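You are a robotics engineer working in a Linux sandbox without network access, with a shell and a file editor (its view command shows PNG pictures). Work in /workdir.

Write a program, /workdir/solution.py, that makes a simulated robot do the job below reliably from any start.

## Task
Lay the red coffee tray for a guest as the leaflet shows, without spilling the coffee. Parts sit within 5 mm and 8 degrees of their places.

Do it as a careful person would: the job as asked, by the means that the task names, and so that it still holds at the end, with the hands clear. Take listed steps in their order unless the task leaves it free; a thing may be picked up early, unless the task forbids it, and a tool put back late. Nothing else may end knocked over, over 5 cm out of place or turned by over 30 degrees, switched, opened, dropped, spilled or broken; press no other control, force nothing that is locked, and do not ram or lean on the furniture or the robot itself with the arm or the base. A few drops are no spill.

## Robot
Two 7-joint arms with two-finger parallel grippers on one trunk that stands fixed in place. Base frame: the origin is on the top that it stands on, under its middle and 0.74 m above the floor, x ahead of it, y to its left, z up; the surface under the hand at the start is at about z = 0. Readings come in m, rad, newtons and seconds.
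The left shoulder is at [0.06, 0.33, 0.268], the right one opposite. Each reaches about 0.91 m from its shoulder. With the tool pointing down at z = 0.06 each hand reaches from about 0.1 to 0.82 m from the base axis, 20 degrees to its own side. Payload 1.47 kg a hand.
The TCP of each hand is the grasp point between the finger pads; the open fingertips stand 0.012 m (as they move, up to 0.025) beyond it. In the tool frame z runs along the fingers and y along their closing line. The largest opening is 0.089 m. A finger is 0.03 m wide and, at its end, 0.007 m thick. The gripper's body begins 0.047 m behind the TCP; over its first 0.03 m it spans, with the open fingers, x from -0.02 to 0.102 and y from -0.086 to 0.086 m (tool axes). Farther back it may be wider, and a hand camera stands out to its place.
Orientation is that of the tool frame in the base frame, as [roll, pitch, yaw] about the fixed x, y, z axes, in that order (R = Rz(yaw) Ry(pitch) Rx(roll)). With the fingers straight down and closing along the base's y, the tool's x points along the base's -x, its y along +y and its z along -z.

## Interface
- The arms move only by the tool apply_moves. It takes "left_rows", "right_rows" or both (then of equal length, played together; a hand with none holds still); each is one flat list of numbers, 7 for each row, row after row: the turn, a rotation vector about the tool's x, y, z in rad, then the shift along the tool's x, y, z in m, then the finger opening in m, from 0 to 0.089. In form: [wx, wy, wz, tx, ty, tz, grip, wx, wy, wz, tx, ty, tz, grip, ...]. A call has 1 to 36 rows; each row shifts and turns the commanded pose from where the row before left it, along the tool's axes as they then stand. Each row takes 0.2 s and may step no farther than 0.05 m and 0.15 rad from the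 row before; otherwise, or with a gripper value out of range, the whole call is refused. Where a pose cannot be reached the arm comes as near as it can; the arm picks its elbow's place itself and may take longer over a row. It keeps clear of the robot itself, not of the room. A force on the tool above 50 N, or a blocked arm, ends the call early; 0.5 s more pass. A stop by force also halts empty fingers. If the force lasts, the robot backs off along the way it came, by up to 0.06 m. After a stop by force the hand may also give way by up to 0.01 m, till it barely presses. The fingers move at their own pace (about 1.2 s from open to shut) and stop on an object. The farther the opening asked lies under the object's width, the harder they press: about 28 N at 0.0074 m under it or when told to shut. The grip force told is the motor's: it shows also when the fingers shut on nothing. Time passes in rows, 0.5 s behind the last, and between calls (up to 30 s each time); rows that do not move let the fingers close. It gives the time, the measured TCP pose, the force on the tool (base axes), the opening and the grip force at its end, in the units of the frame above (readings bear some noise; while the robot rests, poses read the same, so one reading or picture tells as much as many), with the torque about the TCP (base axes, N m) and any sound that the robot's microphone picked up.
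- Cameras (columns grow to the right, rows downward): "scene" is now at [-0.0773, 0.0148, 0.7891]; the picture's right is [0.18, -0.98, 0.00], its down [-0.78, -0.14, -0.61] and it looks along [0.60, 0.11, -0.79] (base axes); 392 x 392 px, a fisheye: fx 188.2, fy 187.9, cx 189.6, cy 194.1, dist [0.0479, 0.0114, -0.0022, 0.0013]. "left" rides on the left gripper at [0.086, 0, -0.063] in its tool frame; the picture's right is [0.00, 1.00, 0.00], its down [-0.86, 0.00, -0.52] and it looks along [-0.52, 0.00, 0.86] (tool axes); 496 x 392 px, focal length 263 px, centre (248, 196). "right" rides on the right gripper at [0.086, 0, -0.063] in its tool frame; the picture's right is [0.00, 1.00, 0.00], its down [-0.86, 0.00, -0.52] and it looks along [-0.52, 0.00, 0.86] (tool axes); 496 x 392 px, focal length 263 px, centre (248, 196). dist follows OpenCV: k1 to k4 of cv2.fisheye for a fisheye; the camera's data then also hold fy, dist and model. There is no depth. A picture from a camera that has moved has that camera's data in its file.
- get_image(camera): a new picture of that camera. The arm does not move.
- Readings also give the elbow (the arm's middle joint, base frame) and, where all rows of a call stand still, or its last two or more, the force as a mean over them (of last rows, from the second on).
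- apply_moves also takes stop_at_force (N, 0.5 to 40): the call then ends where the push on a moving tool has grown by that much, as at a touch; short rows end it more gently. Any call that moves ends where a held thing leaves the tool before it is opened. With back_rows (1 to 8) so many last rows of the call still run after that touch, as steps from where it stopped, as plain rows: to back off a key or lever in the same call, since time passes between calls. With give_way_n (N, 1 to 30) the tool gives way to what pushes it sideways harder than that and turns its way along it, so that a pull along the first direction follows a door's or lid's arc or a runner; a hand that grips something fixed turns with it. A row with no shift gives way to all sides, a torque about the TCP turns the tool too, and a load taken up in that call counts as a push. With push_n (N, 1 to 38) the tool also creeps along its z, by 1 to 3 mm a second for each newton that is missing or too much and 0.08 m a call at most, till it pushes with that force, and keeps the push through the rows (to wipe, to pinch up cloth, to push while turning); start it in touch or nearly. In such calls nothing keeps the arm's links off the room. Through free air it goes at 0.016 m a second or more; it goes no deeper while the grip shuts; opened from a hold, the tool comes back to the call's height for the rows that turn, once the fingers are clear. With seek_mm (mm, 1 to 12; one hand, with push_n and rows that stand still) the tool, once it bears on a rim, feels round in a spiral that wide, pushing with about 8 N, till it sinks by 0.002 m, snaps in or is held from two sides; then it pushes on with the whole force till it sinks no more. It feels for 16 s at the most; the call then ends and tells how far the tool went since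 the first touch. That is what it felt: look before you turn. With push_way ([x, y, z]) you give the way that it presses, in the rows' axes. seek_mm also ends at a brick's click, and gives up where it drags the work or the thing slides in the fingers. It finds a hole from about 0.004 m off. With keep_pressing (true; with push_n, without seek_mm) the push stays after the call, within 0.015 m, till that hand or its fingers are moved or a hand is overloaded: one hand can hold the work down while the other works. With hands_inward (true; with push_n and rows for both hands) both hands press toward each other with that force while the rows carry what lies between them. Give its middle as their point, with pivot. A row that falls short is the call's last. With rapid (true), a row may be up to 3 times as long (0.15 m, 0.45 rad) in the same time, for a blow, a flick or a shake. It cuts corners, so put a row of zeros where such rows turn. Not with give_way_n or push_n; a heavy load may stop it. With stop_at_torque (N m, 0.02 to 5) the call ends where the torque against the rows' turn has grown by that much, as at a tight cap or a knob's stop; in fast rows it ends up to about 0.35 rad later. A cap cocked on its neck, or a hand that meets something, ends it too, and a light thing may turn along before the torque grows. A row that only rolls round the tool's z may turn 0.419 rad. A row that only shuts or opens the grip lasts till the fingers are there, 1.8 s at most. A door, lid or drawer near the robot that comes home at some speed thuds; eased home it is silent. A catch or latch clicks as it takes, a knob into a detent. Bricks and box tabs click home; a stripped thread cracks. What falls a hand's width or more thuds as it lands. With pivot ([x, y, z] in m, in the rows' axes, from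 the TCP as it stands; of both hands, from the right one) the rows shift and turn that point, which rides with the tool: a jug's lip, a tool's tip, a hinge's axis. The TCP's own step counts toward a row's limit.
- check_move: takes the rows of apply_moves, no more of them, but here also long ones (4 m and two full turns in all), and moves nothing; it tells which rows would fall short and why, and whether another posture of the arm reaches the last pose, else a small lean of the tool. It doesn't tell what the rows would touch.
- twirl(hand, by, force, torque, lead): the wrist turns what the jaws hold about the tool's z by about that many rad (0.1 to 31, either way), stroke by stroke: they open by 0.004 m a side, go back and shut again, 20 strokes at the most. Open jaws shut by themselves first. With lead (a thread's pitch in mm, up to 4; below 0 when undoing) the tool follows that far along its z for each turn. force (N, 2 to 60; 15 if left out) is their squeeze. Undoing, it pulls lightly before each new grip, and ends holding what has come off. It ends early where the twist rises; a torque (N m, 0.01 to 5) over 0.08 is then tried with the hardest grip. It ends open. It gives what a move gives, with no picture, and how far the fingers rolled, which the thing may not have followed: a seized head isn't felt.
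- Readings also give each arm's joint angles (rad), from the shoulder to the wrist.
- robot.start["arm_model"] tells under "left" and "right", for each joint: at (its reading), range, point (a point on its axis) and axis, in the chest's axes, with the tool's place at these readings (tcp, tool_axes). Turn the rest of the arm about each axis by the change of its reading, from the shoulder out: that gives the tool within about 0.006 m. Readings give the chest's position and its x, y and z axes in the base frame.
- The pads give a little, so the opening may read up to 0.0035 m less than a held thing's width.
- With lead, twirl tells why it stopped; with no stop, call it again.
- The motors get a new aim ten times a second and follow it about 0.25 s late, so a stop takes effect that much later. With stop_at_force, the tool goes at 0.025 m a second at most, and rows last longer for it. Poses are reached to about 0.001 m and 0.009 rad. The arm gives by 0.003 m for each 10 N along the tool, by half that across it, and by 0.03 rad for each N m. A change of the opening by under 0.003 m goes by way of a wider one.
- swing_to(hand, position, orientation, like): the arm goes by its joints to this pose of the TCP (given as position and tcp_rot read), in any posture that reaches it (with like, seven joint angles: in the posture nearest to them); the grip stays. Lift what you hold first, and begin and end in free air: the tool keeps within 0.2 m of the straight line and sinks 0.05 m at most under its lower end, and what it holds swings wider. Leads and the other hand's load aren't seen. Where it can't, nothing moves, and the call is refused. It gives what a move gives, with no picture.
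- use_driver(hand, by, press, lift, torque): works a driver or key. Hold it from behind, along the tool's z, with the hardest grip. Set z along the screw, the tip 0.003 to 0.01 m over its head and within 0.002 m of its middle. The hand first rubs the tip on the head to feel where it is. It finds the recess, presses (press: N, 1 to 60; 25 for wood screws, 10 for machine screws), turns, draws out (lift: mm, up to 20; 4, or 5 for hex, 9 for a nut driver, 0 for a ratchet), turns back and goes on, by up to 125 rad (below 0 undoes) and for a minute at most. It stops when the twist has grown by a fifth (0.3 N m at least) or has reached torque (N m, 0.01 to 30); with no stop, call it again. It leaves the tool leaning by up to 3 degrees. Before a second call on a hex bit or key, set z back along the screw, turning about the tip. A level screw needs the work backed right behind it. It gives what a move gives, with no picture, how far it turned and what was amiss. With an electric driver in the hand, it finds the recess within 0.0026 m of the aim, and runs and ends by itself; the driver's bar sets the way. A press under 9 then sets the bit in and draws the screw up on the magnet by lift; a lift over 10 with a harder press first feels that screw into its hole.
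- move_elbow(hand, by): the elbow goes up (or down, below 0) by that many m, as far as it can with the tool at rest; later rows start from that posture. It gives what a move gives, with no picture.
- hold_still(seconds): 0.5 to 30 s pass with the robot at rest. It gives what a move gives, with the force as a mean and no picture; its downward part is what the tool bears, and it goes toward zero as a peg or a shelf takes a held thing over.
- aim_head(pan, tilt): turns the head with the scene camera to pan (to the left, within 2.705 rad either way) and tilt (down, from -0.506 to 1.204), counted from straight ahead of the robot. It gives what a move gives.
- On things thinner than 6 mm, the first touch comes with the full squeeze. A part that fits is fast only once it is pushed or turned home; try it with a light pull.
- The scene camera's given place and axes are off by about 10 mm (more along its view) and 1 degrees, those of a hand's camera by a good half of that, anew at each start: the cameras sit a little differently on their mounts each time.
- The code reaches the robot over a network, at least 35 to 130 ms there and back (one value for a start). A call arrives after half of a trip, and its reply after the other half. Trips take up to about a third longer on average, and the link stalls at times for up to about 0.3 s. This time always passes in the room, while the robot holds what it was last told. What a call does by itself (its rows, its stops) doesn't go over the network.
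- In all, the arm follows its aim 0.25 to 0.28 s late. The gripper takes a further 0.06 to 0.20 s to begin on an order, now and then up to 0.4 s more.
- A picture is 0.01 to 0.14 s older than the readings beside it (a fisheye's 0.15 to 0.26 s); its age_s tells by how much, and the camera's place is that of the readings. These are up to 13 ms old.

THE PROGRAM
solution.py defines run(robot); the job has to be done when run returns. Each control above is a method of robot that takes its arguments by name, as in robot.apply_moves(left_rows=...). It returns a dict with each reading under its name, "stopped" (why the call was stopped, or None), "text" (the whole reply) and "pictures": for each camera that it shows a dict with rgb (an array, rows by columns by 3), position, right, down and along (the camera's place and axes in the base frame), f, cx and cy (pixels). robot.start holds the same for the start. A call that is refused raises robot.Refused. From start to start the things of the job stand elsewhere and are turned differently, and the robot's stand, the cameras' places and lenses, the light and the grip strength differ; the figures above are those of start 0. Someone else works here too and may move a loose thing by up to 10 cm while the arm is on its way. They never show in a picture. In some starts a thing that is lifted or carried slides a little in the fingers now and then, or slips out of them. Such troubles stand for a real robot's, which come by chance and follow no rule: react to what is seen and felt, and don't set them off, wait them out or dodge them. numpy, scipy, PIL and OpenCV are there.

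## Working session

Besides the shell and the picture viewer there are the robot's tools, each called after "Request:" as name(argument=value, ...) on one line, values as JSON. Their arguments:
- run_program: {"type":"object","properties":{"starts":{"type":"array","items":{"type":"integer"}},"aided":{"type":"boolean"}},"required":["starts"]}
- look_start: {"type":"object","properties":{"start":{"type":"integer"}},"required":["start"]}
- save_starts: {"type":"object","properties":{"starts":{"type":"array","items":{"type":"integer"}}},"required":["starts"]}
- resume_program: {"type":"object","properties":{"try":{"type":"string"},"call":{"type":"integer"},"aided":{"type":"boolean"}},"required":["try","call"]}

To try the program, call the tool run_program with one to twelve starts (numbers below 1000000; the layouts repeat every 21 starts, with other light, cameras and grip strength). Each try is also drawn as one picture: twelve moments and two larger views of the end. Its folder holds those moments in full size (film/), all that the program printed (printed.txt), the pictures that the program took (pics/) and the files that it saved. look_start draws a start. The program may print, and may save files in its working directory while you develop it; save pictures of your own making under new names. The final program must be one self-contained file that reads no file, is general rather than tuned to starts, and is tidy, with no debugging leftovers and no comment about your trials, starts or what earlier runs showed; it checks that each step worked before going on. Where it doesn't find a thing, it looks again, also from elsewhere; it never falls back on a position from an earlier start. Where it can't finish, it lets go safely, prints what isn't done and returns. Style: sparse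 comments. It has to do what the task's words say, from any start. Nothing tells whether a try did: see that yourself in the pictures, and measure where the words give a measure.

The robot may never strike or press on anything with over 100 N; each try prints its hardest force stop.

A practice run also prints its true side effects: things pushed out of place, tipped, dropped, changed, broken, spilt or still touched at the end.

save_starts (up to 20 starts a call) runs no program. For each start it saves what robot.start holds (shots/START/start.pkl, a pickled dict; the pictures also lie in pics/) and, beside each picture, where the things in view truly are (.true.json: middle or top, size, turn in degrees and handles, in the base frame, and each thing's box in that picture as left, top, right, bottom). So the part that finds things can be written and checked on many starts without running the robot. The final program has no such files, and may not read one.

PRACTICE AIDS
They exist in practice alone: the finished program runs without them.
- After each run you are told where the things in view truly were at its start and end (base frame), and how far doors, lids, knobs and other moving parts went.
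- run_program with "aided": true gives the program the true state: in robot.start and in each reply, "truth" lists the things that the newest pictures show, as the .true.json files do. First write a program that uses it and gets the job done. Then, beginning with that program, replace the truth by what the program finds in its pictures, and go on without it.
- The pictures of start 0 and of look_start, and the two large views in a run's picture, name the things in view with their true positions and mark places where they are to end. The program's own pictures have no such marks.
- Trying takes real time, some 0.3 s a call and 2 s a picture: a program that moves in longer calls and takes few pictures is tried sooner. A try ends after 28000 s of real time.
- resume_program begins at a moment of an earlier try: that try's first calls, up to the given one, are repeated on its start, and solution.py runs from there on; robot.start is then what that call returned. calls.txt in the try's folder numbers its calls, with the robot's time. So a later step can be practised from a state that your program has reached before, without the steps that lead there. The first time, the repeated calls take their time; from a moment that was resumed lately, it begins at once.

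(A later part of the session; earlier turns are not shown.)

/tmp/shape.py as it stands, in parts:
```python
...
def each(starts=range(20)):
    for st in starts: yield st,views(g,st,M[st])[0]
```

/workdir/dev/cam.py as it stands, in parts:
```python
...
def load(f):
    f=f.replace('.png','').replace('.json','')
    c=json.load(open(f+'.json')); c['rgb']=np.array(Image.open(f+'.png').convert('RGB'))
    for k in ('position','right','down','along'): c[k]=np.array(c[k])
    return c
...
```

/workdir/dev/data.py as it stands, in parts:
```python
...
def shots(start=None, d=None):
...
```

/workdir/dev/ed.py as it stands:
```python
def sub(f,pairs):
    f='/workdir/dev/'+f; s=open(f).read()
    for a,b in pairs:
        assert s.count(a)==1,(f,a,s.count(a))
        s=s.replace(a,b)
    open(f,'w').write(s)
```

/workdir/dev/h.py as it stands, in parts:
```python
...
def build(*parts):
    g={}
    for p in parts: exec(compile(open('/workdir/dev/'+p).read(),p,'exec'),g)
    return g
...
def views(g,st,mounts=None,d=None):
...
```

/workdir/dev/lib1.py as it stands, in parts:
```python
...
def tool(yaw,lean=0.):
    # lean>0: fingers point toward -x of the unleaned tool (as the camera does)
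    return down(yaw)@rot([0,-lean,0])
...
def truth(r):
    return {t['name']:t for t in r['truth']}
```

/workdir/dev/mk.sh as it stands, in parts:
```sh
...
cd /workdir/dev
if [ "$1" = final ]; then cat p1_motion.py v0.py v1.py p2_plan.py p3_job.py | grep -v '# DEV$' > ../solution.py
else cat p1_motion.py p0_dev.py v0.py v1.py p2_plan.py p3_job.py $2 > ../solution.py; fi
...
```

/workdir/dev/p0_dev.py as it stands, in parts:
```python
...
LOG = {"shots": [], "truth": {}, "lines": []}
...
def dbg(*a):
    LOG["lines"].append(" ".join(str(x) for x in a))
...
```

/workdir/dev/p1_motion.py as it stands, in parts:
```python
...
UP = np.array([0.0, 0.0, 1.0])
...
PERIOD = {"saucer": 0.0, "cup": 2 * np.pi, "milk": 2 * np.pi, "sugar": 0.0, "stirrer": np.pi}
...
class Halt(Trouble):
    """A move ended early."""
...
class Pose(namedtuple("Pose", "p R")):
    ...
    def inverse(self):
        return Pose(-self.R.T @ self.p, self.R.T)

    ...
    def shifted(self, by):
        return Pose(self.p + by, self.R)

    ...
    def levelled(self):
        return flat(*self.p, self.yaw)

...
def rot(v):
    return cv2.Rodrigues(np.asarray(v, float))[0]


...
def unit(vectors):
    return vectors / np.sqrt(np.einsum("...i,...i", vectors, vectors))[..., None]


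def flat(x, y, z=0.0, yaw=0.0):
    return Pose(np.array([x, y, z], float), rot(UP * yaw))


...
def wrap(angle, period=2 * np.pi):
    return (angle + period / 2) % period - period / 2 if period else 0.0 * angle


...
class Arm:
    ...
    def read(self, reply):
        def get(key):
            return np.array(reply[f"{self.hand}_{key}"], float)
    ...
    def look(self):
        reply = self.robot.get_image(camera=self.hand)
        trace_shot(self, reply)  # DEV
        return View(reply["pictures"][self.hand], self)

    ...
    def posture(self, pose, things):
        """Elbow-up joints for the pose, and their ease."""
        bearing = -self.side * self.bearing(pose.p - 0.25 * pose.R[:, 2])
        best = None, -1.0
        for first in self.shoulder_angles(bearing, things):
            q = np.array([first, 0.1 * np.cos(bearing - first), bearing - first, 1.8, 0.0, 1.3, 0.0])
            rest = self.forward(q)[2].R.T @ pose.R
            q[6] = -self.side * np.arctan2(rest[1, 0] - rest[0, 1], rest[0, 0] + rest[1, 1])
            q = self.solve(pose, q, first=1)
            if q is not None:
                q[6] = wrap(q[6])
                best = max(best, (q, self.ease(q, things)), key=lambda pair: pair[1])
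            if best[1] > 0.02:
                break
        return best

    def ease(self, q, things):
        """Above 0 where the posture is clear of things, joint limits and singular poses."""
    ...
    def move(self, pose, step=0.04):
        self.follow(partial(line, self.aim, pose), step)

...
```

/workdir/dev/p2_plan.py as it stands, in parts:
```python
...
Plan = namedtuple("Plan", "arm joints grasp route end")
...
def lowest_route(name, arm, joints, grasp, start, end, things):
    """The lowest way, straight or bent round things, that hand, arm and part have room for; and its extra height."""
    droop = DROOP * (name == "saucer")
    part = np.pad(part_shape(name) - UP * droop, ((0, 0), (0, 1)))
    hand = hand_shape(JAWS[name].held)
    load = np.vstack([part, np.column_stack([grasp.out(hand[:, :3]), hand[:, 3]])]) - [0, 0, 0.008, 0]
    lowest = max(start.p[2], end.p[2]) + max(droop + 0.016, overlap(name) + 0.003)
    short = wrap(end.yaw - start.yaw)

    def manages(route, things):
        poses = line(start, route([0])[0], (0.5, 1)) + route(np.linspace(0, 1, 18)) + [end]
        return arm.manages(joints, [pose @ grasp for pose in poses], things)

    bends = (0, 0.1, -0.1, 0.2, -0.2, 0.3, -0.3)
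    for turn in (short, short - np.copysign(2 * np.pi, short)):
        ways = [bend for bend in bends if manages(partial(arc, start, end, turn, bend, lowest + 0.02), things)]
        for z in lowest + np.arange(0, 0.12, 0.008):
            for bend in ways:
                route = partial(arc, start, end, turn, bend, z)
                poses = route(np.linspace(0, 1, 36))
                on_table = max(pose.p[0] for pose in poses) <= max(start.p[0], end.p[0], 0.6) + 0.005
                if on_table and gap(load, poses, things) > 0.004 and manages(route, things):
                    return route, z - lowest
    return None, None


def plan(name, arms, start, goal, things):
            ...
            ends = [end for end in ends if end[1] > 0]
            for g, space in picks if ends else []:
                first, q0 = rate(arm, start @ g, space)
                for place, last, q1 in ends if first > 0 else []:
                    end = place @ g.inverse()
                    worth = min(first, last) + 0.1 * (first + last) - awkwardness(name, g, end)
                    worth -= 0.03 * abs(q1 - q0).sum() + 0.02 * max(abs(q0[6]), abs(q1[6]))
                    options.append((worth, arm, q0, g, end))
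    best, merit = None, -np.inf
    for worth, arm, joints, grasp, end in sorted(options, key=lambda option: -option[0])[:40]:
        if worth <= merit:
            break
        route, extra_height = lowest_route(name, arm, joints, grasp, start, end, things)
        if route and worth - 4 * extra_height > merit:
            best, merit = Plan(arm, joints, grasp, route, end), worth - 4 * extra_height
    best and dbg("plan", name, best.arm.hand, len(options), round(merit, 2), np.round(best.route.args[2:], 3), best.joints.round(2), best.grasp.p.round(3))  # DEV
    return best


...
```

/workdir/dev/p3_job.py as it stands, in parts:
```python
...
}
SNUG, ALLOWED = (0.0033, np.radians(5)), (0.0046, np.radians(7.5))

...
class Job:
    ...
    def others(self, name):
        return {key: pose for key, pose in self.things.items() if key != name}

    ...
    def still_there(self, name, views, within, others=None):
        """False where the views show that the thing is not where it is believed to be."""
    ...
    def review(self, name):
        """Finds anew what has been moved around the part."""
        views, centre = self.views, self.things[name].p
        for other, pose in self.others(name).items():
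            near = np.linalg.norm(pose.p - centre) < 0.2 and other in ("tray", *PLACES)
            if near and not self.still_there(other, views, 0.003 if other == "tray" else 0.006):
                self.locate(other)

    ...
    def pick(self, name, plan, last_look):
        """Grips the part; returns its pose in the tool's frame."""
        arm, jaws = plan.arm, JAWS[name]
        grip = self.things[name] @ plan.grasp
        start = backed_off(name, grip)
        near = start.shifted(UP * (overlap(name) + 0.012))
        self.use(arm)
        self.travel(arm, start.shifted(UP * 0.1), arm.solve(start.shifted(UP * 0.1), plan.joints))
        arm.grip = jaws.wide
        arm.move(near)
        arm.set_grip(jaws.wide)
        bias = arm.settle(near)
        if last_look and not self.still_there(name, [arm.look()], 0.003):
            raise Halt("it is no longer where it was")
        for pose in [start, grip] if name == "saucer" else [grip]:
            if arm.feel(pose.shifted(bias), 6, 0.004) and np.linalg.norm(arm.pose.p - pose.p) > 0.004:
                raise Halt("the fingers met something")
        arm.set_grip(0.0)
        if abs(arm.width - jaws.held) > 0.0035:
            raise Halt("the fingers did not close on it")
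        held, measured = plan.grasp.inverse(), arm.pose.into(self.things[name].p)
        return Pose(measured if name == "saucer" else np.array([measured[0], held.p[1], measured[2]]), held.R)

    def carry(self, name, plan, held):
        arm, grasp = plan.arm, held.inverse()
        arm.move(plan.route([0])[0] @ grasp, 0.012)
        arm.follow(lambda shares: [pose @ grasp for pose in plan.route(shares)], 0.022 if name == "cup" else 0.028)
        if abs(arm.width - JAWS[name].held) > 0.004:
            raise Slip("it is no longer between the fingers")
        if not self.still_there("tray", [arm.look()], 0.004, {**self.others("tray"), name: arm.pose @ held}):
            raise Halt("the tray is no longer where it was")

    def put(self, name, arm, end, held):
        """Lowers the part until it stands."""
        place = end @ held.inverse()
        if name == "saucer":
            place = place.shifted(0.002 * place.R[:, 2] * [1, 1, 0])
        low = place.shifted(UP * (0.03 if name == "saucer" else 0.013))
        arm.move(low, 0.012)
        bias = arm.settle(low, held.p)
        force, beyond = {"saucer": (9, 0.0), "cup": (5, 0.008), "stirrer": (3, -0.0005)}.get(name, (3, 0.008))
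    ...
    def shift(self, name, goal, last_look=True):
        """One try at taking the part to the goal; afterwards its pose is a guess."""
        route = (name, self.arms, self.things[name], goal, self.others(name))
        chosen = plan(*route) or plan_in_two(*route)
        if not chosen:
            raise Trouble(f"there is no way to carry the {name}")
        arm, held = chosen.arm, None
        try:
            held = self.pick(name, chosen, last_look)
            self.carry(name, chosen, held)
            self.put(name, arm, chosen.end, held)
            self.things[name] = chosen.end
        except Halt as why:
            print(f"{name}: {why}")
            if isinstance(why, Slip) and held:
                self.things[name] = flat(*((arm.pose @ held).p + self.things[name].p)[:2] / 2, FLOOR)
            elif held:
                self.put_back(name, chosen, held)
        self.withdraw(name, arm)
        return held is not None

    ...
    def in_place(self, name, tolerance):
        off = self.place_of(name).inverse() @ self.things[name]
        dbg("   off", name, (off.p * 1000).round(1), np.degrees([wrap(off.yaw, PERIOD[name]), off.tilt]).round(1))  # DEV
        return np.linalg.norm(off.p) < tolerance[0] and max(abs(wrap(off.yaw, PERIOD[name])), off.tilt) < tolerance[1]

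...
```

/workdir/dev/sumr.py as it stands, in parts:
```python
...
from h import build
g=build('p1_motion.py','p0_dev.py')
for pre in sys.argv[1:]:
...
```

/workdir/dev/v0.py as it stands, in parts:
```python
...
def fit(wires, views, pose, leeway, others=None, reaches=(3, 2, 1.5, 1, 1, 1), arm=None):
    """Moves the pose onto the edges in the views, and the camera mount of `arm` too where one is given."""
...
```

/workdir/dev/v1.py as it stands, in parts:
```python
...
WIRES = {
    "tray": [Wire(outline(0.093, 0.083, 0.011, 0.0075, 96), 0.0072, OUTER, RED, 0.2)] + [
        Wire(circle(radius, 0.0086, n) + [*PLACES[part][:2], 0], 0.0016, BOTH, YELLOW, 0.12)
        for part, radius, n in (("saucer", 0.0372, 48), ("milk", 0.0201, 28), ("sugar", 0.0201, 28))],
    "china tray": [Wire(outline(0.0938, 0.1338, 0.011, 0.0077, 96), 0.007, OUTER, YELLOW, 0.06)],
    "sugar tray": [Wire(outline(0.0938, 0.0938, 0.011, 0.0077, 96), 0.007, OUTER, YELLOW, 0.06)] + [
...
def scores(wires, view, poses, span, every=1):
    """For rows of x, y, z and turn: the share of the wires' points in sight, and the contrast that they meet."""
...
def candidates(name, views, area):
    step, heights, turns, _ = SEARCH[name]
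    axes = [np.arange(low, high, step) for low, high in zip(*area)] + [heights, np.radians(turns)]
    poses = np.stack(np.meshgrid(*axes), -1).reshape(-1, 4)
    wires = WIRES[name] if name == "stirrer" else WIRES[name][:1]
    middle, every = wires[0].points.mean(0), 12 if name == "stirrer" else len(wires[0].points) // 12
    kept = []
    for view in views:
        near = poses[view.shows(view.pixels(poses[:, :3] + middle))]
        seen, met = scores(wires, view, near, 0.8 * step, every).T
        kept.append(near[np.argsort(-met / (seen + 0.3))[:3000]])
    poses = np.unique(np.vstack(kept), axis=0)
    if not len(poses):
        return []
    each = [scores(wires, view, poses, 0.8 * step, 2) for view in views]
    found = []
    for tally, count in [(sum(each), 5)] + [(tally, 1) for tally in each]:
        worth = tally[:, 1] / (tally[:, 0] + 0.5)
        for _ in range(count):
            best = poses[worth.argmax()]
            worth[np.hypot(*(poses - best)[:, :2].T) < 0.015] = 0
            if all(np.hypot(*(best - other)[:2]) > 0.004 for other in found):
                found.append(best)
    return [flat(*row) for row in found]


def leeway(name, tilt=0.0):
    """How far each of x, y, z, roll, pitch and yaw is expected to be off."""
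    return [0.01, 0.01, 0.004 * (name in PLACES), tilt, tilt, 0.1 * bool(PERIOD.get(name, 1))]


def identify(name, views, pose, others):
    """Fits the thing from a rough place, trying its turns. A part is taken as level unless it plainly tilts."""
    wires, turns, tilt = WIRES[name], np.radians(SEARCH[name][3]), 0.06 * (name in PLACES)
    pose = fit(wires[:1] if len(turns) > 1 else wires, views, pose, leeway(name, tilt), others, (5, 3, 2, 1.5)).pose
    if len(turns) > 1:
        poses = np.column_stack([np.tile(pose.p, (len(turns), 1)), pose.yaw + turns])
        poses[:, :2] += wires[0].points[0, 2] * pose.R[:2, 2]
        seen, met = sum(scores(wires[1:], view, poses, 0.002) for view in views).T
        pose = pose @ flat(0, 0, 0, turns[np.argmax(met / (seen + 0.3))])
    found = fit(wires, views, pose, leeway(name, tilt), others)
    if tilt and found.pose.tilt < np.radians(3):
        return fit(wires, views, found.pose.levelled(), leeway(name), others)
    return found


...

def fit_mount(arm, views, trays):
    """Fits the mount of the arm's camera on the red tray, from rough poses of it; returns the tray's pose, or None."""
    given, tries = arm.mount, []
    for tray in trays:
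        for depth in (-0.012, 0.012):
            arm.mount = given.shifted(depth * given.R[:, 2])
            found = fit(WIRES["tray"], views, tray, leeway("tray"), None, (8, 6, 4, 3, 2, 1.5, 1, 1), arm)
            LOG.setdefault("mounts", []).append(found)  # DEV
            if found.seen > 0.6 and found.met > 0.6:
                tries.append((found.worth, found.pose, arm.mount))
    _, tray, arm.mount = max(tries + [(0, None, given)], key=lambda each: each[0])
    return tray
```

View /tmp/m.png

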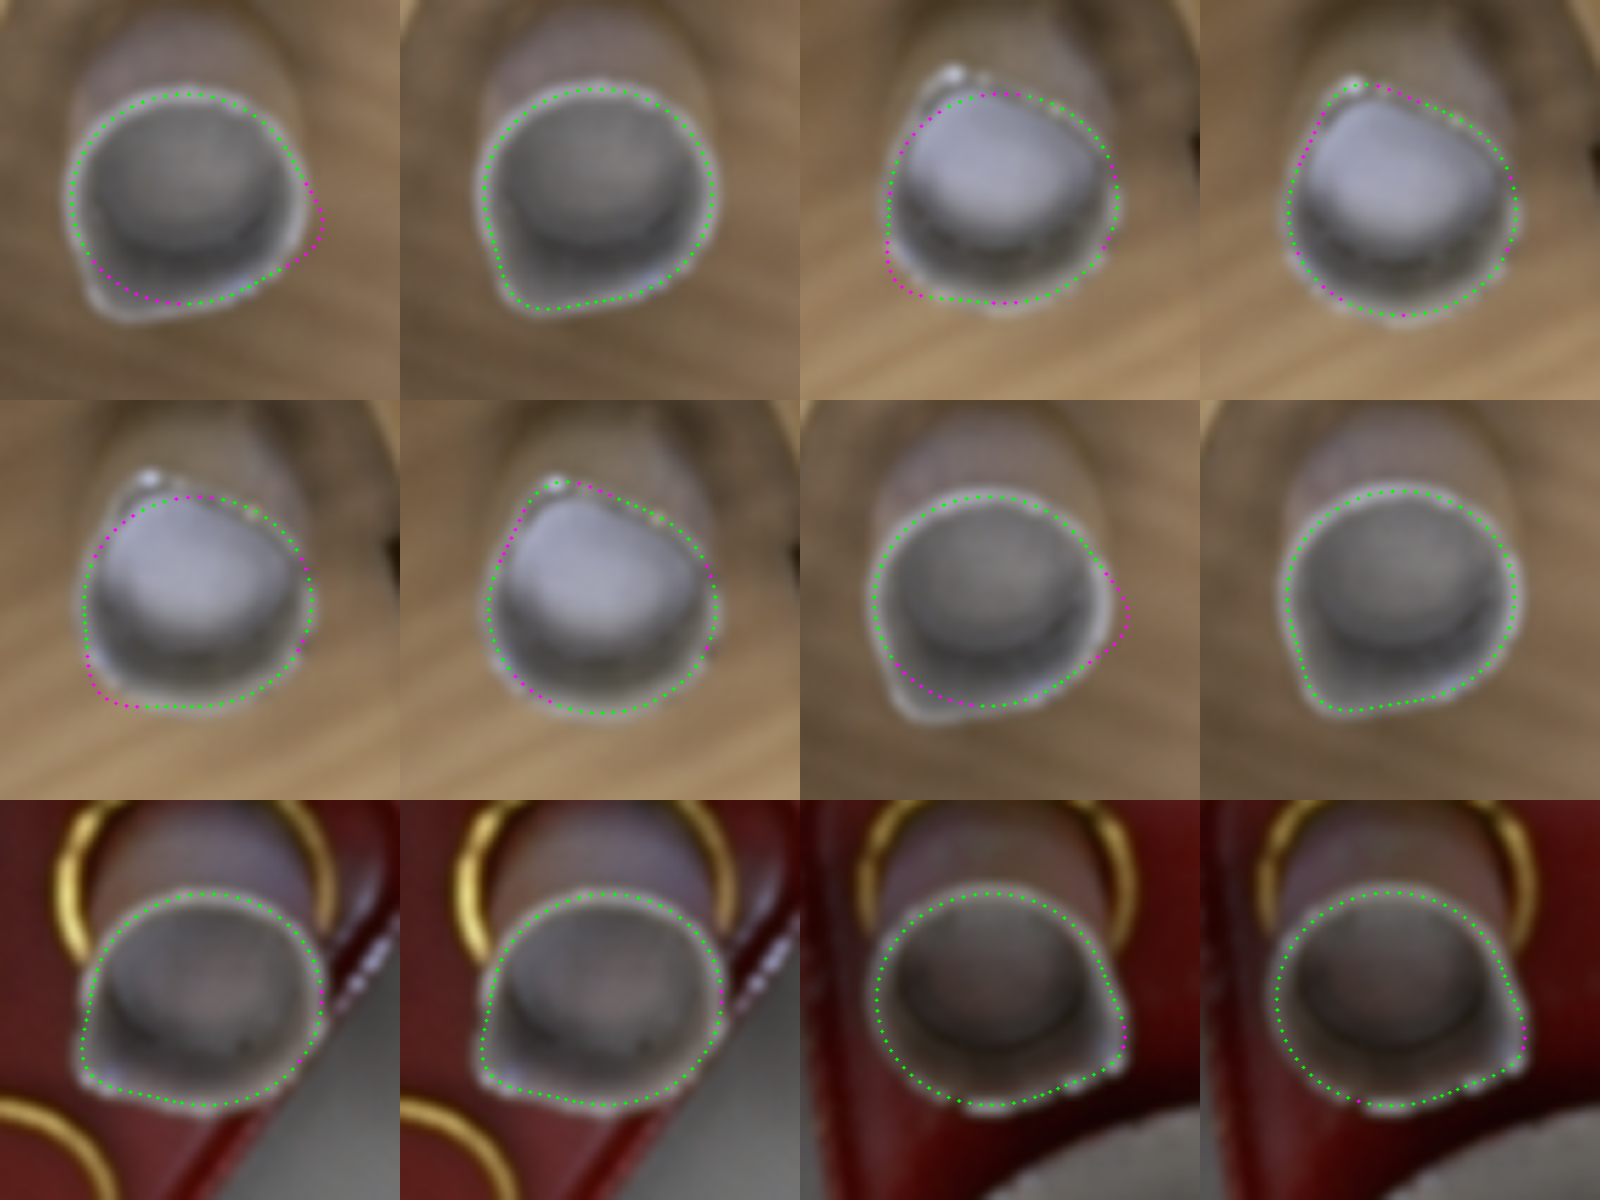

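```bash
cd /workdir && cp dev/v1.py /tmp/v1_old.py && cat > /tmp/e.py <<'E'
import sys; sys.path.insert(0,'/workdir/dev')
from ed import sub
sub('v1.py',[('''        seen, met = sum(scores(wires[1:], view, poses, 0.002) for view in views).T
        pose = pose @ flat(0, 0, 0, turns[np.argmax(met / (seen + 0.3))])
    found = fit(wires, views, pose, leeway(name, tilt), others)
''','''        seen, met = sum(scores(wires[1:], view, poses, 0.0012 if name == "milk" else 0.002) for view in views).T
        worth = met / (seen + 0.3)
        peak = worth >= np.maximum(np.maximum(np.roll(worth, 1), np.roll(worth, -1)), 0.7 * worth.max())
        turns = turns[np.argsort(-worth * peak)[:min(peak.sum(), 8)]]
    found = best(fit(wires, views, pose @ flat(0, 0, 0, turn), leeway(name, tilt), others) for turn in turns)
'''),
('''            best = poses[worth.argmax()]
            worth[np.hypot(*(poses - best)[:, :2].T) < 0.015] = 0
            if all(np.hypot(*(best - other)[:2]) > 0.004 for other in found):
                found.append(best)
''','''            top = poses[worth.argmax()]
            worth[np.hypot(*(poses - top)[:, :2].T) < 0.015] = 0
            if all(np.hypot(*(top - other)[:2]) > 0.004 for other in found):
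                found.append(top)
'''),
('''def leeway(name, tilt=0.0):''','''def best(fits):
    return max(fits, key=lambda each: each.worth)


def leeway(name, tilt=0.0):''')])
sub('p2_plan.py',[('''    best, merit = None, -np.inf''','''    chosen, merit = None, -np.inf'''),
('''            best, merit = Plan(''','''            chosen, merit = Plan('''),
('''    best and dbg("plan", name, best.arm.hand, len(options), round(merit, 2), np.round(best.route.args[2:], 3), best.joints.round(2), best.grasp.p.round(3))  # DEV
    return best''','''    chosen and dbg("plan", name, chosen.arm.hand, len(options), round(merit, 2), np.round(chosen.route.args[2:], 3), chosen.joints.round(2), chosen.grasp.p.round(3))  # DEV
    return chosen''')])
sub('p1_motion.py',[('''        best = None, -1.0
''','''        easiest = None, -1.0
'''),('''                best = max(best, (q, self.ease(q, things)), key=lambda pair: pair[1])
            if best[1] > 0.02:
                break
        return best''','''                easiest = max(easiest, (q, self.ease(q, things)), key=lambda pair: pair[1])
            if easiest[1] > 0.02:
                break
        return easiest''')])
E
python3 /tmp/e.py && cp /tmp/v1_old.py dev/v1_old.py && cat > /tmp/t4.py <<'E'
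import sys,time,glob; sys.path.insert(0,'/workdir/dev')
from h import *
G={k:build('p1_motion.py','p0_dev.py','v0.py',k) for k in ('v1_old.py','v1.py')}
g=G['v1.py']; Pose,flat,wrap=g['Pose'],g['flat'],g['wrap']
rng=np.random.default_rng(0)
for d in sorted(glob.glob('/workdir/runs/018_start*')):
    st=int(d.split('start')[1])
    V,arms=views(g,st,d=d); S=pickle.load(open(d+'/shots.pkl','rb'))
    for v,s in zip(V,S): v.arm.mount=Pose(*s['mount'])
    for i in range(len(V)-1):
        a,b=V[i],V[i+1]
        if 'look_at' in a.tag and 'look_at' in b.tag and a.tag==b.tag:
            for n in ('milk','cup','saucer'):
                if a.tag.split()[0] not in (n,'inspect'): continue
                t=b.truth[n]; oth={k:p for k,p in b.truth.items() if k!=n}
                out=f"{st} {i} {a.tag.split()[0]:7s} {n} tilt {b.info[n]['tilt']}"
                starts=[flat(*(t.p+[*rng.normal(0,0.002,2),0]),rng.uniform(-3,3)) for _ in range(4)]
                if n=='saucer':
                    f=[g['fit'](g['WIRES'][n],[a,b],p,g['leeway'](n,0.06),oth,(5,3,2,1.5,3,2,1.5,1,1,1)) for p in starts]
                    print(out,[f"{np.degrees(x.pose.tilt):.1f}/z{(x.pose.p[2]-0.005)*1000:.1f}" for x in f]); continue
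                for k,gg in G.items():
                    t0=time.time(); f=[gg['identify'](n,[a,b],p,oth) for p in starts]
                    out+=f" | {' '.join(f'{np.degrees(wrap(x.pose.yaw-t.yaw)):4.0f}' for x in f)} met {f[0].met:.2f} {(time.time()-t0)/4:.2f}s"
                print(out)
E
python3 /tmp/t4.py
```

```text
1 14 saucer  saucer tilt 1 ['2.6/z0.8', '2.6/z0.8', '2.5/z0.8', '2.5/z0.8']
1 17 saucer  saucer tilt 1 ['2.2/z0.4', '2.2/z0.4', '2.2/z0.4', '2.2/z0.4']
1 18 saucer  saucer tilt 1 ['3.0/z1.1', '2.9/z1.1', '3.0/z1.1', '2.9/z1.1']
1 19 saucer  saucer tilt 1 ['2.2/z0.4', '2.2/z0.4', '2.2/z0.5', '2.2/z0.5']
1 22 saucer  saucer tilt 1 ['1.8/z-0.0', '1.8/z-0.0', '1.8/z-0.0', '1.8/z-0.0']
1 25 saucer  saucer tilt 0 ['0.3/z-0.5', '0.3/z-0.5', '0.3/z-0.5', '0.3/z-0.5']
1 29 saucer  saucer tilt 3 ['2.2/z0.8', '2.2/z0.7', '2.1/z0.9', '2.3/z0.7']
1 31 cup     cup tilt 0 |   -0   -0   -0   -0 met 0.83 0.05s |   -0   -0   -0   -0 met 0.83 0.05s
1 35 cup     cup tilt 3 |    0    0    0    0 met 0.88 0.03s |    0    0    0    0 met 0.88 0.03s
1 39 cup     cup tilt 3 |   -0   -0   -0   -0 met 0.86 0.03s |   -0   -0   -0   -0 met 0.86 0.03s
1 43 cup     cup tilt 3 |   -0   -0   -0   -0 met 0.91 0.03s |   -0   -0   -0   -0 met 0.91 0.03s
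1 45 milk    milk tilt 0 |    1    1    1    1 met 0.94 0.04s |    1    1    1    1 met 0.94 0.04s
1 49 milk    milk tilt 0 |    1    2    1    1 met 0.93 0.04s |    1    2    1    1 met 0.93 0.04s
1 63 inspect milk tilt 0 |    0    0    0    0 met 0.97 0.04s |    0    0    0    0 met 0.97 0.04s
1 63 inspect cup tilt 3 |    0    0    0    0 met 0.71 0.05s |    0    0    0    0 met 0.71 0.05s
1 63 inspect saucer tilt 3 ['2.1/z0.9', '2.3/z0.9', '2.2/z0.9', '2.3/z0.9']
10 14 saucer  saucer tilt 0 ['0.1/z-0.2', '0.1/z-0.2', '0.1/z-0.2', '0.1/z-0.2']
10 18 saucer  saucer tilt 0 ['0.5/z0.4', '0.5/z0.4', '0.5/z0.4', '0.5/z0.4']
10 20 cup     cup tilt 0 |    0    0    0    0 met 0.85 0.05s |    0    0    0    0 met 0.85 0.05s
10 24 cup     cup tilt 0 |   -1   -1   -1   -1 met 0.91 0.05s |   -1   -1   -1   -1 met 0.91 0.05s
10 26 milk    milk tilt 0 |   -0   -0   -1   -0 met 0.93 0.04s |   -0   -0   -1   -0 met 0.93 0.04s
10 30 milk    milk tilt 0 |   -0   -0   -0   -0 met 0.97 0.04s |   -0   -0   -0   -0 met 0.97 0.04s
10 44 inspect milk tilt 0 |   -1   -1   -1   -1 met 0.96 0.04s |   -1   -1   -1   -1 met 0.96 0.04s
10 44 inspect cup tilt 0 |   -1   -1   -1   -1 met 0.89 0.05s |   -1   -1   -1   -1 met 0.89 0.05s
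10 44 inspect saucer tilt 0 ['0.5/z0.3', '0.5/z0.3', '0.5/z0.3', '0.4/z0.3']
11 14 saucer  saucer tilt 0 ['0.5/z-0.4', '0.5/z-0.4', '0.5/z-0.4', '0.5/z-0.4']
11 17 saucer  saucer tilt 7 ['7.3/z3.6', '7.3/z3.6', '7.3/z3.6', '7.2/z3.6']
11 18 saucer  saucer tilt 7 ['7.1/z3.4', '7.0/z3.5', '7.0/z3.4', '7.0/z3.5']
11 19 saucer  saucer tilt 7 ['7.7/z3.7', '7.7/z3.7', '7.7/z3.6', '7.7/z3.7']
11 23 saucer  saucer tilt 0 ['0.2/z-0.5', '0.2/z-0.5', '0.2/z-0.5', '0.2/z-0.5']
11 25 cup     cup tilt 0 |    0    0    0    0 met 0.95 0.05s |    0    0    0    0 met 0.95 0.05s
11 29 cup     cup tilt 0 |   -0   -0   -0   -0 met 0.96 0.05s |   -0   -0   -0   -0 met 0.96 0.05s
11 31 milk    milk tilt 0 |   -0   -0   -0   -0 met 0.94 0.04s |   -0   -0   -0   -0 met 0.94 0.04s
11 35 milk    milk tilt 0 |    0    0    0    0 met 0.96 0.04s |    0    0    0    0 met 0.96 0.04s
11 49 inspect milk tilt 0 |   -1   -1   -1   -1 met 1.00 0.04s |   -1   -1   -1   -1 met 1.00 0.04s
11 49 inspect cup tilt 0 |   -0   -0   -0   -0 met 0.90 0.05s |   -0   -0   -0   -0 met 0.90 0.05s
11 49 inspect saucer tilt 0 ['2.4/z-0.1', '2.3/z-0.1', '2.4/z-0.2', '2.3/z-0.2']
11 50 inspect milk tilt 0 |    0    0    0    0 met 1.00 0.04s |    0    0    0    0 met 1.00 0.06s
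11 50 inspect cup tilt 0 |   -0   -0   -0   -0 met 0.93 0.05s |   -0   -0   -0   -0 met 0.93 0.05s
11 50 inspect saucer tilt 0 ['0.3/z0.5', '0.3/z0.5', '0.3/z0.5', '0.3/z0.5']
11 51 inspect milk tilt 0 |   -0   -0   -0   -0 met 1.00 0.04s |   -0   -0   -0   -0 met 1.00 0.04s
11 51 inspect cup tilt 0 |   -0   -0   -0   -0 met 0.93 0.05s |   -0   -0   -0   -0 met 0.93 0.05s
11 51 inspect saucer tilt 0 ['2.1/z0.6', '2.1/z0.5', '2.2/z0.6', '2.1/z0.5']
12 14 saucer  saucer tilt 0 ['0.3/z-0.9', '0.3/z-0.9', '0.2/z-0.9', '0.3/z-0.9']
12 18 saucer  saucer tilt 0 ['0.3/z-0.2', '0.2/z-0.2', '0.2/z-0.2', '0.3/z-0.2']
12 20 cup     cup tilt 0 |   -0   -0   -0   -0 met 0.91 0.05s |   -0   -0   -0   -0 met 0.91 0.05s
12 24 cup     cup tilt 0 |   -0   -0   -0   -0 met 0.93 0.05s |   -0   -0   -0   -0 met 0.93 0.05s
12 26 milk    milk tilt 0 |   -0   -0   -0   -0 met 0.98 0.04s |   -0   -0   -0   -0 met 0.98 0.04s
12 30 milk    milk tilt 0 |   -1   -1   -1   -1 met 1.00 0.04s |   -1   -1   -1   -1 met 1.00 0.04s
12 44 inspect milk tilt 0 |   -1   -1   -1   -1 met 0.95 0.04s |   -1   -1   -1   -1 met 0.95 0.04s
12 44 inspect cup tilt 0 |   -0   -0   -0   -0 met 0.80 0.05s |   -0   -0   -0   -0 met 0.80 0.05s
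12 44 inspect saucer tilt 0 ['2.5/z0.2', '2.6/z0.2', '2.5/z0.1', '2.7/z0.1']
19 14 saucer  saucer tilt 1 ['1.0/z-0.0', '1.0/z-0.1', '0.9/z-0.1', '1.0/z-0.0']
19 18 saucer  saucer tilt 0 ['0.2/z-0.1', '0.3/z-0.1', '0.3/z-0.1', '0.2/z-0.1']
19 20 cup     cup tilt 0 |    0    0    0    0 met 0.90 0.05s |    0    0    0    0 met 0.90 0.05s
19 24 cup     cup tilt 0 |   -0   -0   -0   -0 met 0.92 0.05s |   -0   -0   -0   -0 met 0.92 0.05s
19 26 milk    milk tilt 0 |   -0   -0   -0   -0 met 0.98 0.04s |   -0   -0   -0   -0 met 0.98 0.04s
19 30 milk    milk tilt 0 |   -1   -1   -1   -1 met 0.97 0.04s |   -1   -1   -1   -1 met 0.97 0.04s
19 44 inspect milk tilt 0 |   -0    0   -0    0 met 0.92 0.04s |   -0    0   -0    0 met 0.92 0.04s
19 44 inspect cup tilt 0 |   -0   -0   -0   -0 met 0.92 0.05s |   -0   -0   -0   -0 met 0.92 0.05s
19 44 inspect saucer tilt 0 ['1.2/z-0.3', '1.2/z-0.5', '1.2/z-0.4', '1.2/z-0.2']
7 14 saucer  saucer tilt 1 ['1.5/z0.0', '1.5/z0.1', '1.5/z0.1', '1.5/z0.1']
7 17 saucer  saucer tilt 1 ['1.3/z-0.2', '1.3/z-0.2', '1.2/z-0.2', '1.3/z-0.2']
7 20 saucer  saucer tilt 0 ['0.2/z-0.6', '0.3/z-0.6', '0.2/z-0.6', '0.2/z-0.6']
7 22 cup     cup tilt 1 |    0    0    0    0 met 0.91 0.05s |    0    0    0    0 met 0.91 0.05s
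7 26 cup     cup tilt 0 |    0    0    0    0 met 0.92 0.05s |    0    0    0    0 met 0.92 0.05s
7 28 milk    milk tilt 0 |   -1   -1  105   -1 met 0.84 0.04s |   -1   -1   -1   -1 met 0.84 0.16s
7 31 milk    milk tilt 0 |  116  116  116  118 met 0.69 0.04s |   -1   -1   -1   -1 met 0.85 0.15s
7 34 milk    milk tilt 0 |    2    2    2    2 met 0.96 0.04s |    2    2    2    2 met 0.96 0.04s
7 38 milk    milk tilt 0 |   -0   -0   -0   -0 met 0.89 0.04s |   -0   -0   -0    0 met 0.89 0.08s
7 52 inspect milk tilt 0 |    1    1    2    1 met 0.86 0.04s |    2    1    1    1 met 0.86 0.07s
7 52 inspect cup tilt 0 |    0    0    0    0 met 0.86 0.05s |    0    0    0    0 met 0.86 0.05s
7 52 inspect saucer tilt 0 ['1.6/z0.7', '1.6/z0.7', '1.6/z0.7', '1.6/z0.8']
```

```bash
cd /workdir && rm dev/v1_old.py && cat > /tmp/t5.py <<'E'
import glob,re,numpy as np,ast
rows=[]
for f in sorted(glob.glob('/workdir/runs/01[0-8]_start*/log.txt')):
    L=open(f).read().split('\n'); now=None; rec={}
    for l in L:
        if l.startswith('plan'): now=l.split()[1]; rec={}
        m=re.match(r'\s*([\d.]+) (\w) (\S+)\s+p\[(.*?)\].*?w([\d.]+) g\S+ (\(\[.*?\))',l)
        if not m or now!='saucer': continue
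        p=np.array(m[4].split(),float); c,yaw,tilt=ast.literal_eval(m[6]); c=np.array(c)
        k=m[3]; v=(np.hypot(*(c-p)[:2])*1000,(c-p)[2]*1000,tilt,float(m[5])*1000,c,p)
        if 'set_grip<pick' in k and v[3]<8: rec['grip']=v
        if 'carry' in k: rec['carry']=v
        if 'feel<put' in k: rec['put']=v
        if 'set_grip<withdraw' in k and 'put' in rec and 'done' not in rec and 'carry' in rec and 'grip' in rec:
            rec['done']=v
            rows.append((rec['carry'][2],f.split('/')[-2],' | '.join(f"{k} d{v[0]:.1f} z{v[1]:.1f} t{v[2]} w{v[3]:.1f}" for k,v in rec.items())))
for r in sorted(rows): print(*r[1:])
E
python3 /tmp/t5.py
```

```text
015_start14 grip d72.4 z-20.7 t1 w6.0 | carry d70.1 z-31.3 t12 w4.1 | put d72.7 z-22.5 t3 w5.6 | done d71.4 z-25.3 t0 w18.0
016_start13 grip d66.0 z-33.5 t15 w6.5 | carry d68.9 z-30.6 t12 w4.7 | put d71.3 z-21.3 t3 w5.9 | done d71.1 z-24.2 t0 w18.1
016_start18 grip d72.3 z-18.6 t1 w6.2 | carry d69.1 z-30.6 t12 w4.8 | put d70.5 z-22.4 t4 w5.4 | done d70.1 z-24.4 t2 w18.1
016_start2 grip d71.4 z-19.7 t1 w6.0 | carry d68.4 z-30.3 t12 w4.5 | put d70.5 z-22.6 t4 w5.1 | done d70.9 z-25.4 t0 w18.0
018_start1 grip d70.9 z-19.7 t2 w5.8 | carry d67.9 z-29.7 t12 w4.5 | put d70.1 z-22.3 t5 w5.6 | done d69.7 z-24.6 t3 w18.1
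018_start19 grip d70.4 z-18.7 t1 w6.4 | carry d67.9 z-29.5 t12 w4.8 | put d70.7 z-22.6 t4 w5.7 | done d68.7 z-24.6 t1 w18.0
016_start9 grip d72.2 z-18.8 t1 w6.4 | carry d68.9 z-31.8 t13 w3.9 | put d71.5 z-21.8 t2 w5.3 | done d70.4 z-23.3 t0 w18.0
018_start10 grip d71.3 z-19.1 t0 w5.9 | carry d69.4 z-32.3 t13 w4.3 | put d71.6 z-21.2 t3 w5.6 | done d71.2 z-23.1 t0 w17.9
018_start11 grip d68.5 z-29.6 t9 w5.5 | carry d69.5 z-32.3 t13 w3.9 | put d71.6 z-23.7 t4 w4.9 | done d70.2 z-26.1 t0 w18.0
018_start12 grip d71.3 z-19.1 t0 w6.6 | carry d69.0 z-30.9 t13 w4.6 | put d70.9 z-20.7 t3 w6.0 | done d70.7 z-23.1 t0 w17.8
018_start7 grip d71.6 z-19.7 t1 w6.0 | carry d70.3 z-33.3 t13 w4.3 | put d73.6 z-22.7 t2 w5.0 | done d73.1 z-24.5 t0 w17.9
016_start3 grip d72.9 z-18.3 t1 w6.0 | carry d69.4 z-32.5 t14 w3.9 | put d72.1 z-20.4 t1 w4.9 | done d71.8 z-22.0 t0 w18.0
018_start1 grip d70.6 z-19.8 t2 w5.7 | carry d70.2 z-39.3 t18 w4.5 | put d75.2 z-22.2 t0 w4.9 | done d75.1 z-23.2 t0 w18.1
016_start11 grip d72.9 z-19.2 t0 w6.1 | carry d68.4 z-50.8 t26 w3.8 | put d79.9 z-22.5 t2 w4.0 | done d80.2 z-24.3 t0 w18.1
```

```bash
cd /workdir && cat > /tmp/e.py <<'E'
import sys; sys.path.insert(0,'/workdir/dev')
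from ed import sub
sub('v1.py',[('''    if tilt and found.pose.tilt < np.radians(3):''','''    if tilt and found.pose.tilt < np.radians(1.5 if name == "saucer" else 3):'''),
('''def fit_mount(arm, views, trays):''','''def saucer_slide(view):
    """How far the held saucer has slid out of the fingers, told by how much more than usual it droops."""
    out = unit(view.tool.R[:, 2] * [1, 1, 0])
    guesses = [Pose(view.tool.p + 0.066 * out - UP * (0.024 + 0.08 * droop), rot(np.cross(UP, out) * droop))
               for droop in np.radians(np.arange(10, 32, 2))]
    found = best(fit(WIRES["saucer"], [view], guess, [0.003] * 3 + [0.04, 0.04, 0], None, (5, 3, 2, 1.5, 1, 1))
                 for guess in guesses)
    dbg(f"    hang tilt {np.degrees(found.pose.tilt):.1f} met {found.met:.2f} true", LOG["truth"].get("saucer", {}).get("tilt"))  # DEV
    return 0.042 * (found.pose.tilt - np.radians(13)) if found.met > 0.5 else 0.0


def fit_mount(arm, views, trays):''')])
sub('p2_plan.py',[('''hand[:, 3]])]) - [0, 0, 0.008, 0]''','''hand[:, 3]])]) - [0, 0, 0.01, 0]''')])
sub('p3_job.py',[
('''SNUG, ALLOWED = (0.0033, np.radians(5)), (0.0046, np.radians(7.5))''',
'''# Distance, turn and tilt by which a part may miss its place.
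SNUG, ALLOWED = (0.0033, np.radians(5), np.radians(1)), (0.0046, np.radians(7), np.radians(7))'''),
('''        """Finds anew what has been moved around the part."""
        views, centre = self.views, self.things[name].p
''','''        """Follows a nudge of the tray, and finds anew what has been moved around the part."""
        views, centre = self.views, self.things[name].p
        tray = fit(WIRES["tray"], views, self.things["tray"], leeway("tray"), self.others("tray"))
        if tray.seen > 0.5 and tray.met > 0.6:
            self.things["tray"] = tray.pose
'''),
('''not self.still_there(name, [arm.look()], 0.003):''','''not self.still_there(name, [arm.look()], 0.003 if name == "cup" else 0.005):'''),
('''        if not self.still_there("tray", [arm.look()], 0.004, {**self.others("tray"), name: arm.pose @ held}):
            raise Halt("the tray is no longer where it was")

    def put(self, name, arm, end, held):
        """Lowers the part until it stands."""
        place = end @ held.inverse()
        if name == "saucer":
            place = place.shifted(0.002 * place.R[:, 2] * [1, 1, 0])
        low = place.shifted(UP * (0.03 if name == "saucer" else 0.013))
        arm.move(low, 0.012)
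''','''        view = arm.look()
        if not self.still_there("tray", [view], 0.004, {**self.others("tray"), name: arm.pose @ held}):
            raise Halt("the tray is no longer where it was")
        return saucer_slide(view) if name == "saucer" else 0.0

    def put(self, name, arm, end, held, slide=0.0):
        """Lowers the part until it stands. The saucer lands with its far side first and is then levelled."""
        place = end @ held.inverse()
        low = place.shifted(UP * (0.013 if name == "stirrer" else 0.02))
        if name == "saucer":
            out = unit(place.R[:, 2] * [1, 1, 0])
            place = place.shifted((0.0015 - slide) * out)
            low = place.shifted(0.03 * UP + slide * (1.25 * out + 2.2 * UP))
        arm.move(low, 0.012)
'''),
('''            self.carry(name, chosen, held)
            self.put(name, arm, chosen.end, held)''','''            slide = self.carry(name, chosen, held)
            self.put(name, arm, chosen.end, held, slide)'''),
('''        return np.linalg.norm(off.p) < tolerance[0] and max(abs(wrap(off.yaw, PERIOD[name])), off.tilt) < tolerance[1]''',
'''        return np.less([np.linalg.norm(off.p), abs(wrap(off.yaw, PERIOD[name])), off.tilt], tolerance).all()'''),
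])
E
python3 /tmp/e.py && cat > /tmp/t2.py <<'E'
import sys; sys.path.insert(0,'/workdir/dev')
from h import *
g=build('p1_motion.py','p0_dev.py','v0.py','v1.py','p2_plan.py')
for st in (1,7,10,11,12,19):
    d=f'/workdir/runs/018_start{st}'
    V,arms=views(g,st,d=d); S=pickle.load(open(d+'/shots.pkl','rb'))
    for v,s in zip(V,S):
        if v.tag.startswith('saucer') and 'carry' in v.tag:
            v.arm.mount=g['Pose'](*s['mount'])
            print(st,round(g['saucer_slide'](v)*1000,1),g['LOG']['lines'][-1],v.info['saucer']['tilt'])
E
python3 /tmp/t2.py; dev/mk.sh dev
```

```text
1 3.8     hang tilt 18.2 met 0.83 true None 18
1 -1.0     hang tilt 11.6 met 0.76 true None 12
7 0.2     hang tilt 13.3 met 0.81 true None 13
10 0.0     hang tilt 13.0 met 0.70 true None 13
11 0.3     hang tilt 13.4 met 0.79 true None 13
12 0.0     hang tilt 13.0 met 0.79 true None 13
19 -0.5     hang tilt 12.4 met 0.73 true None 12
1192 ../solution.py
```

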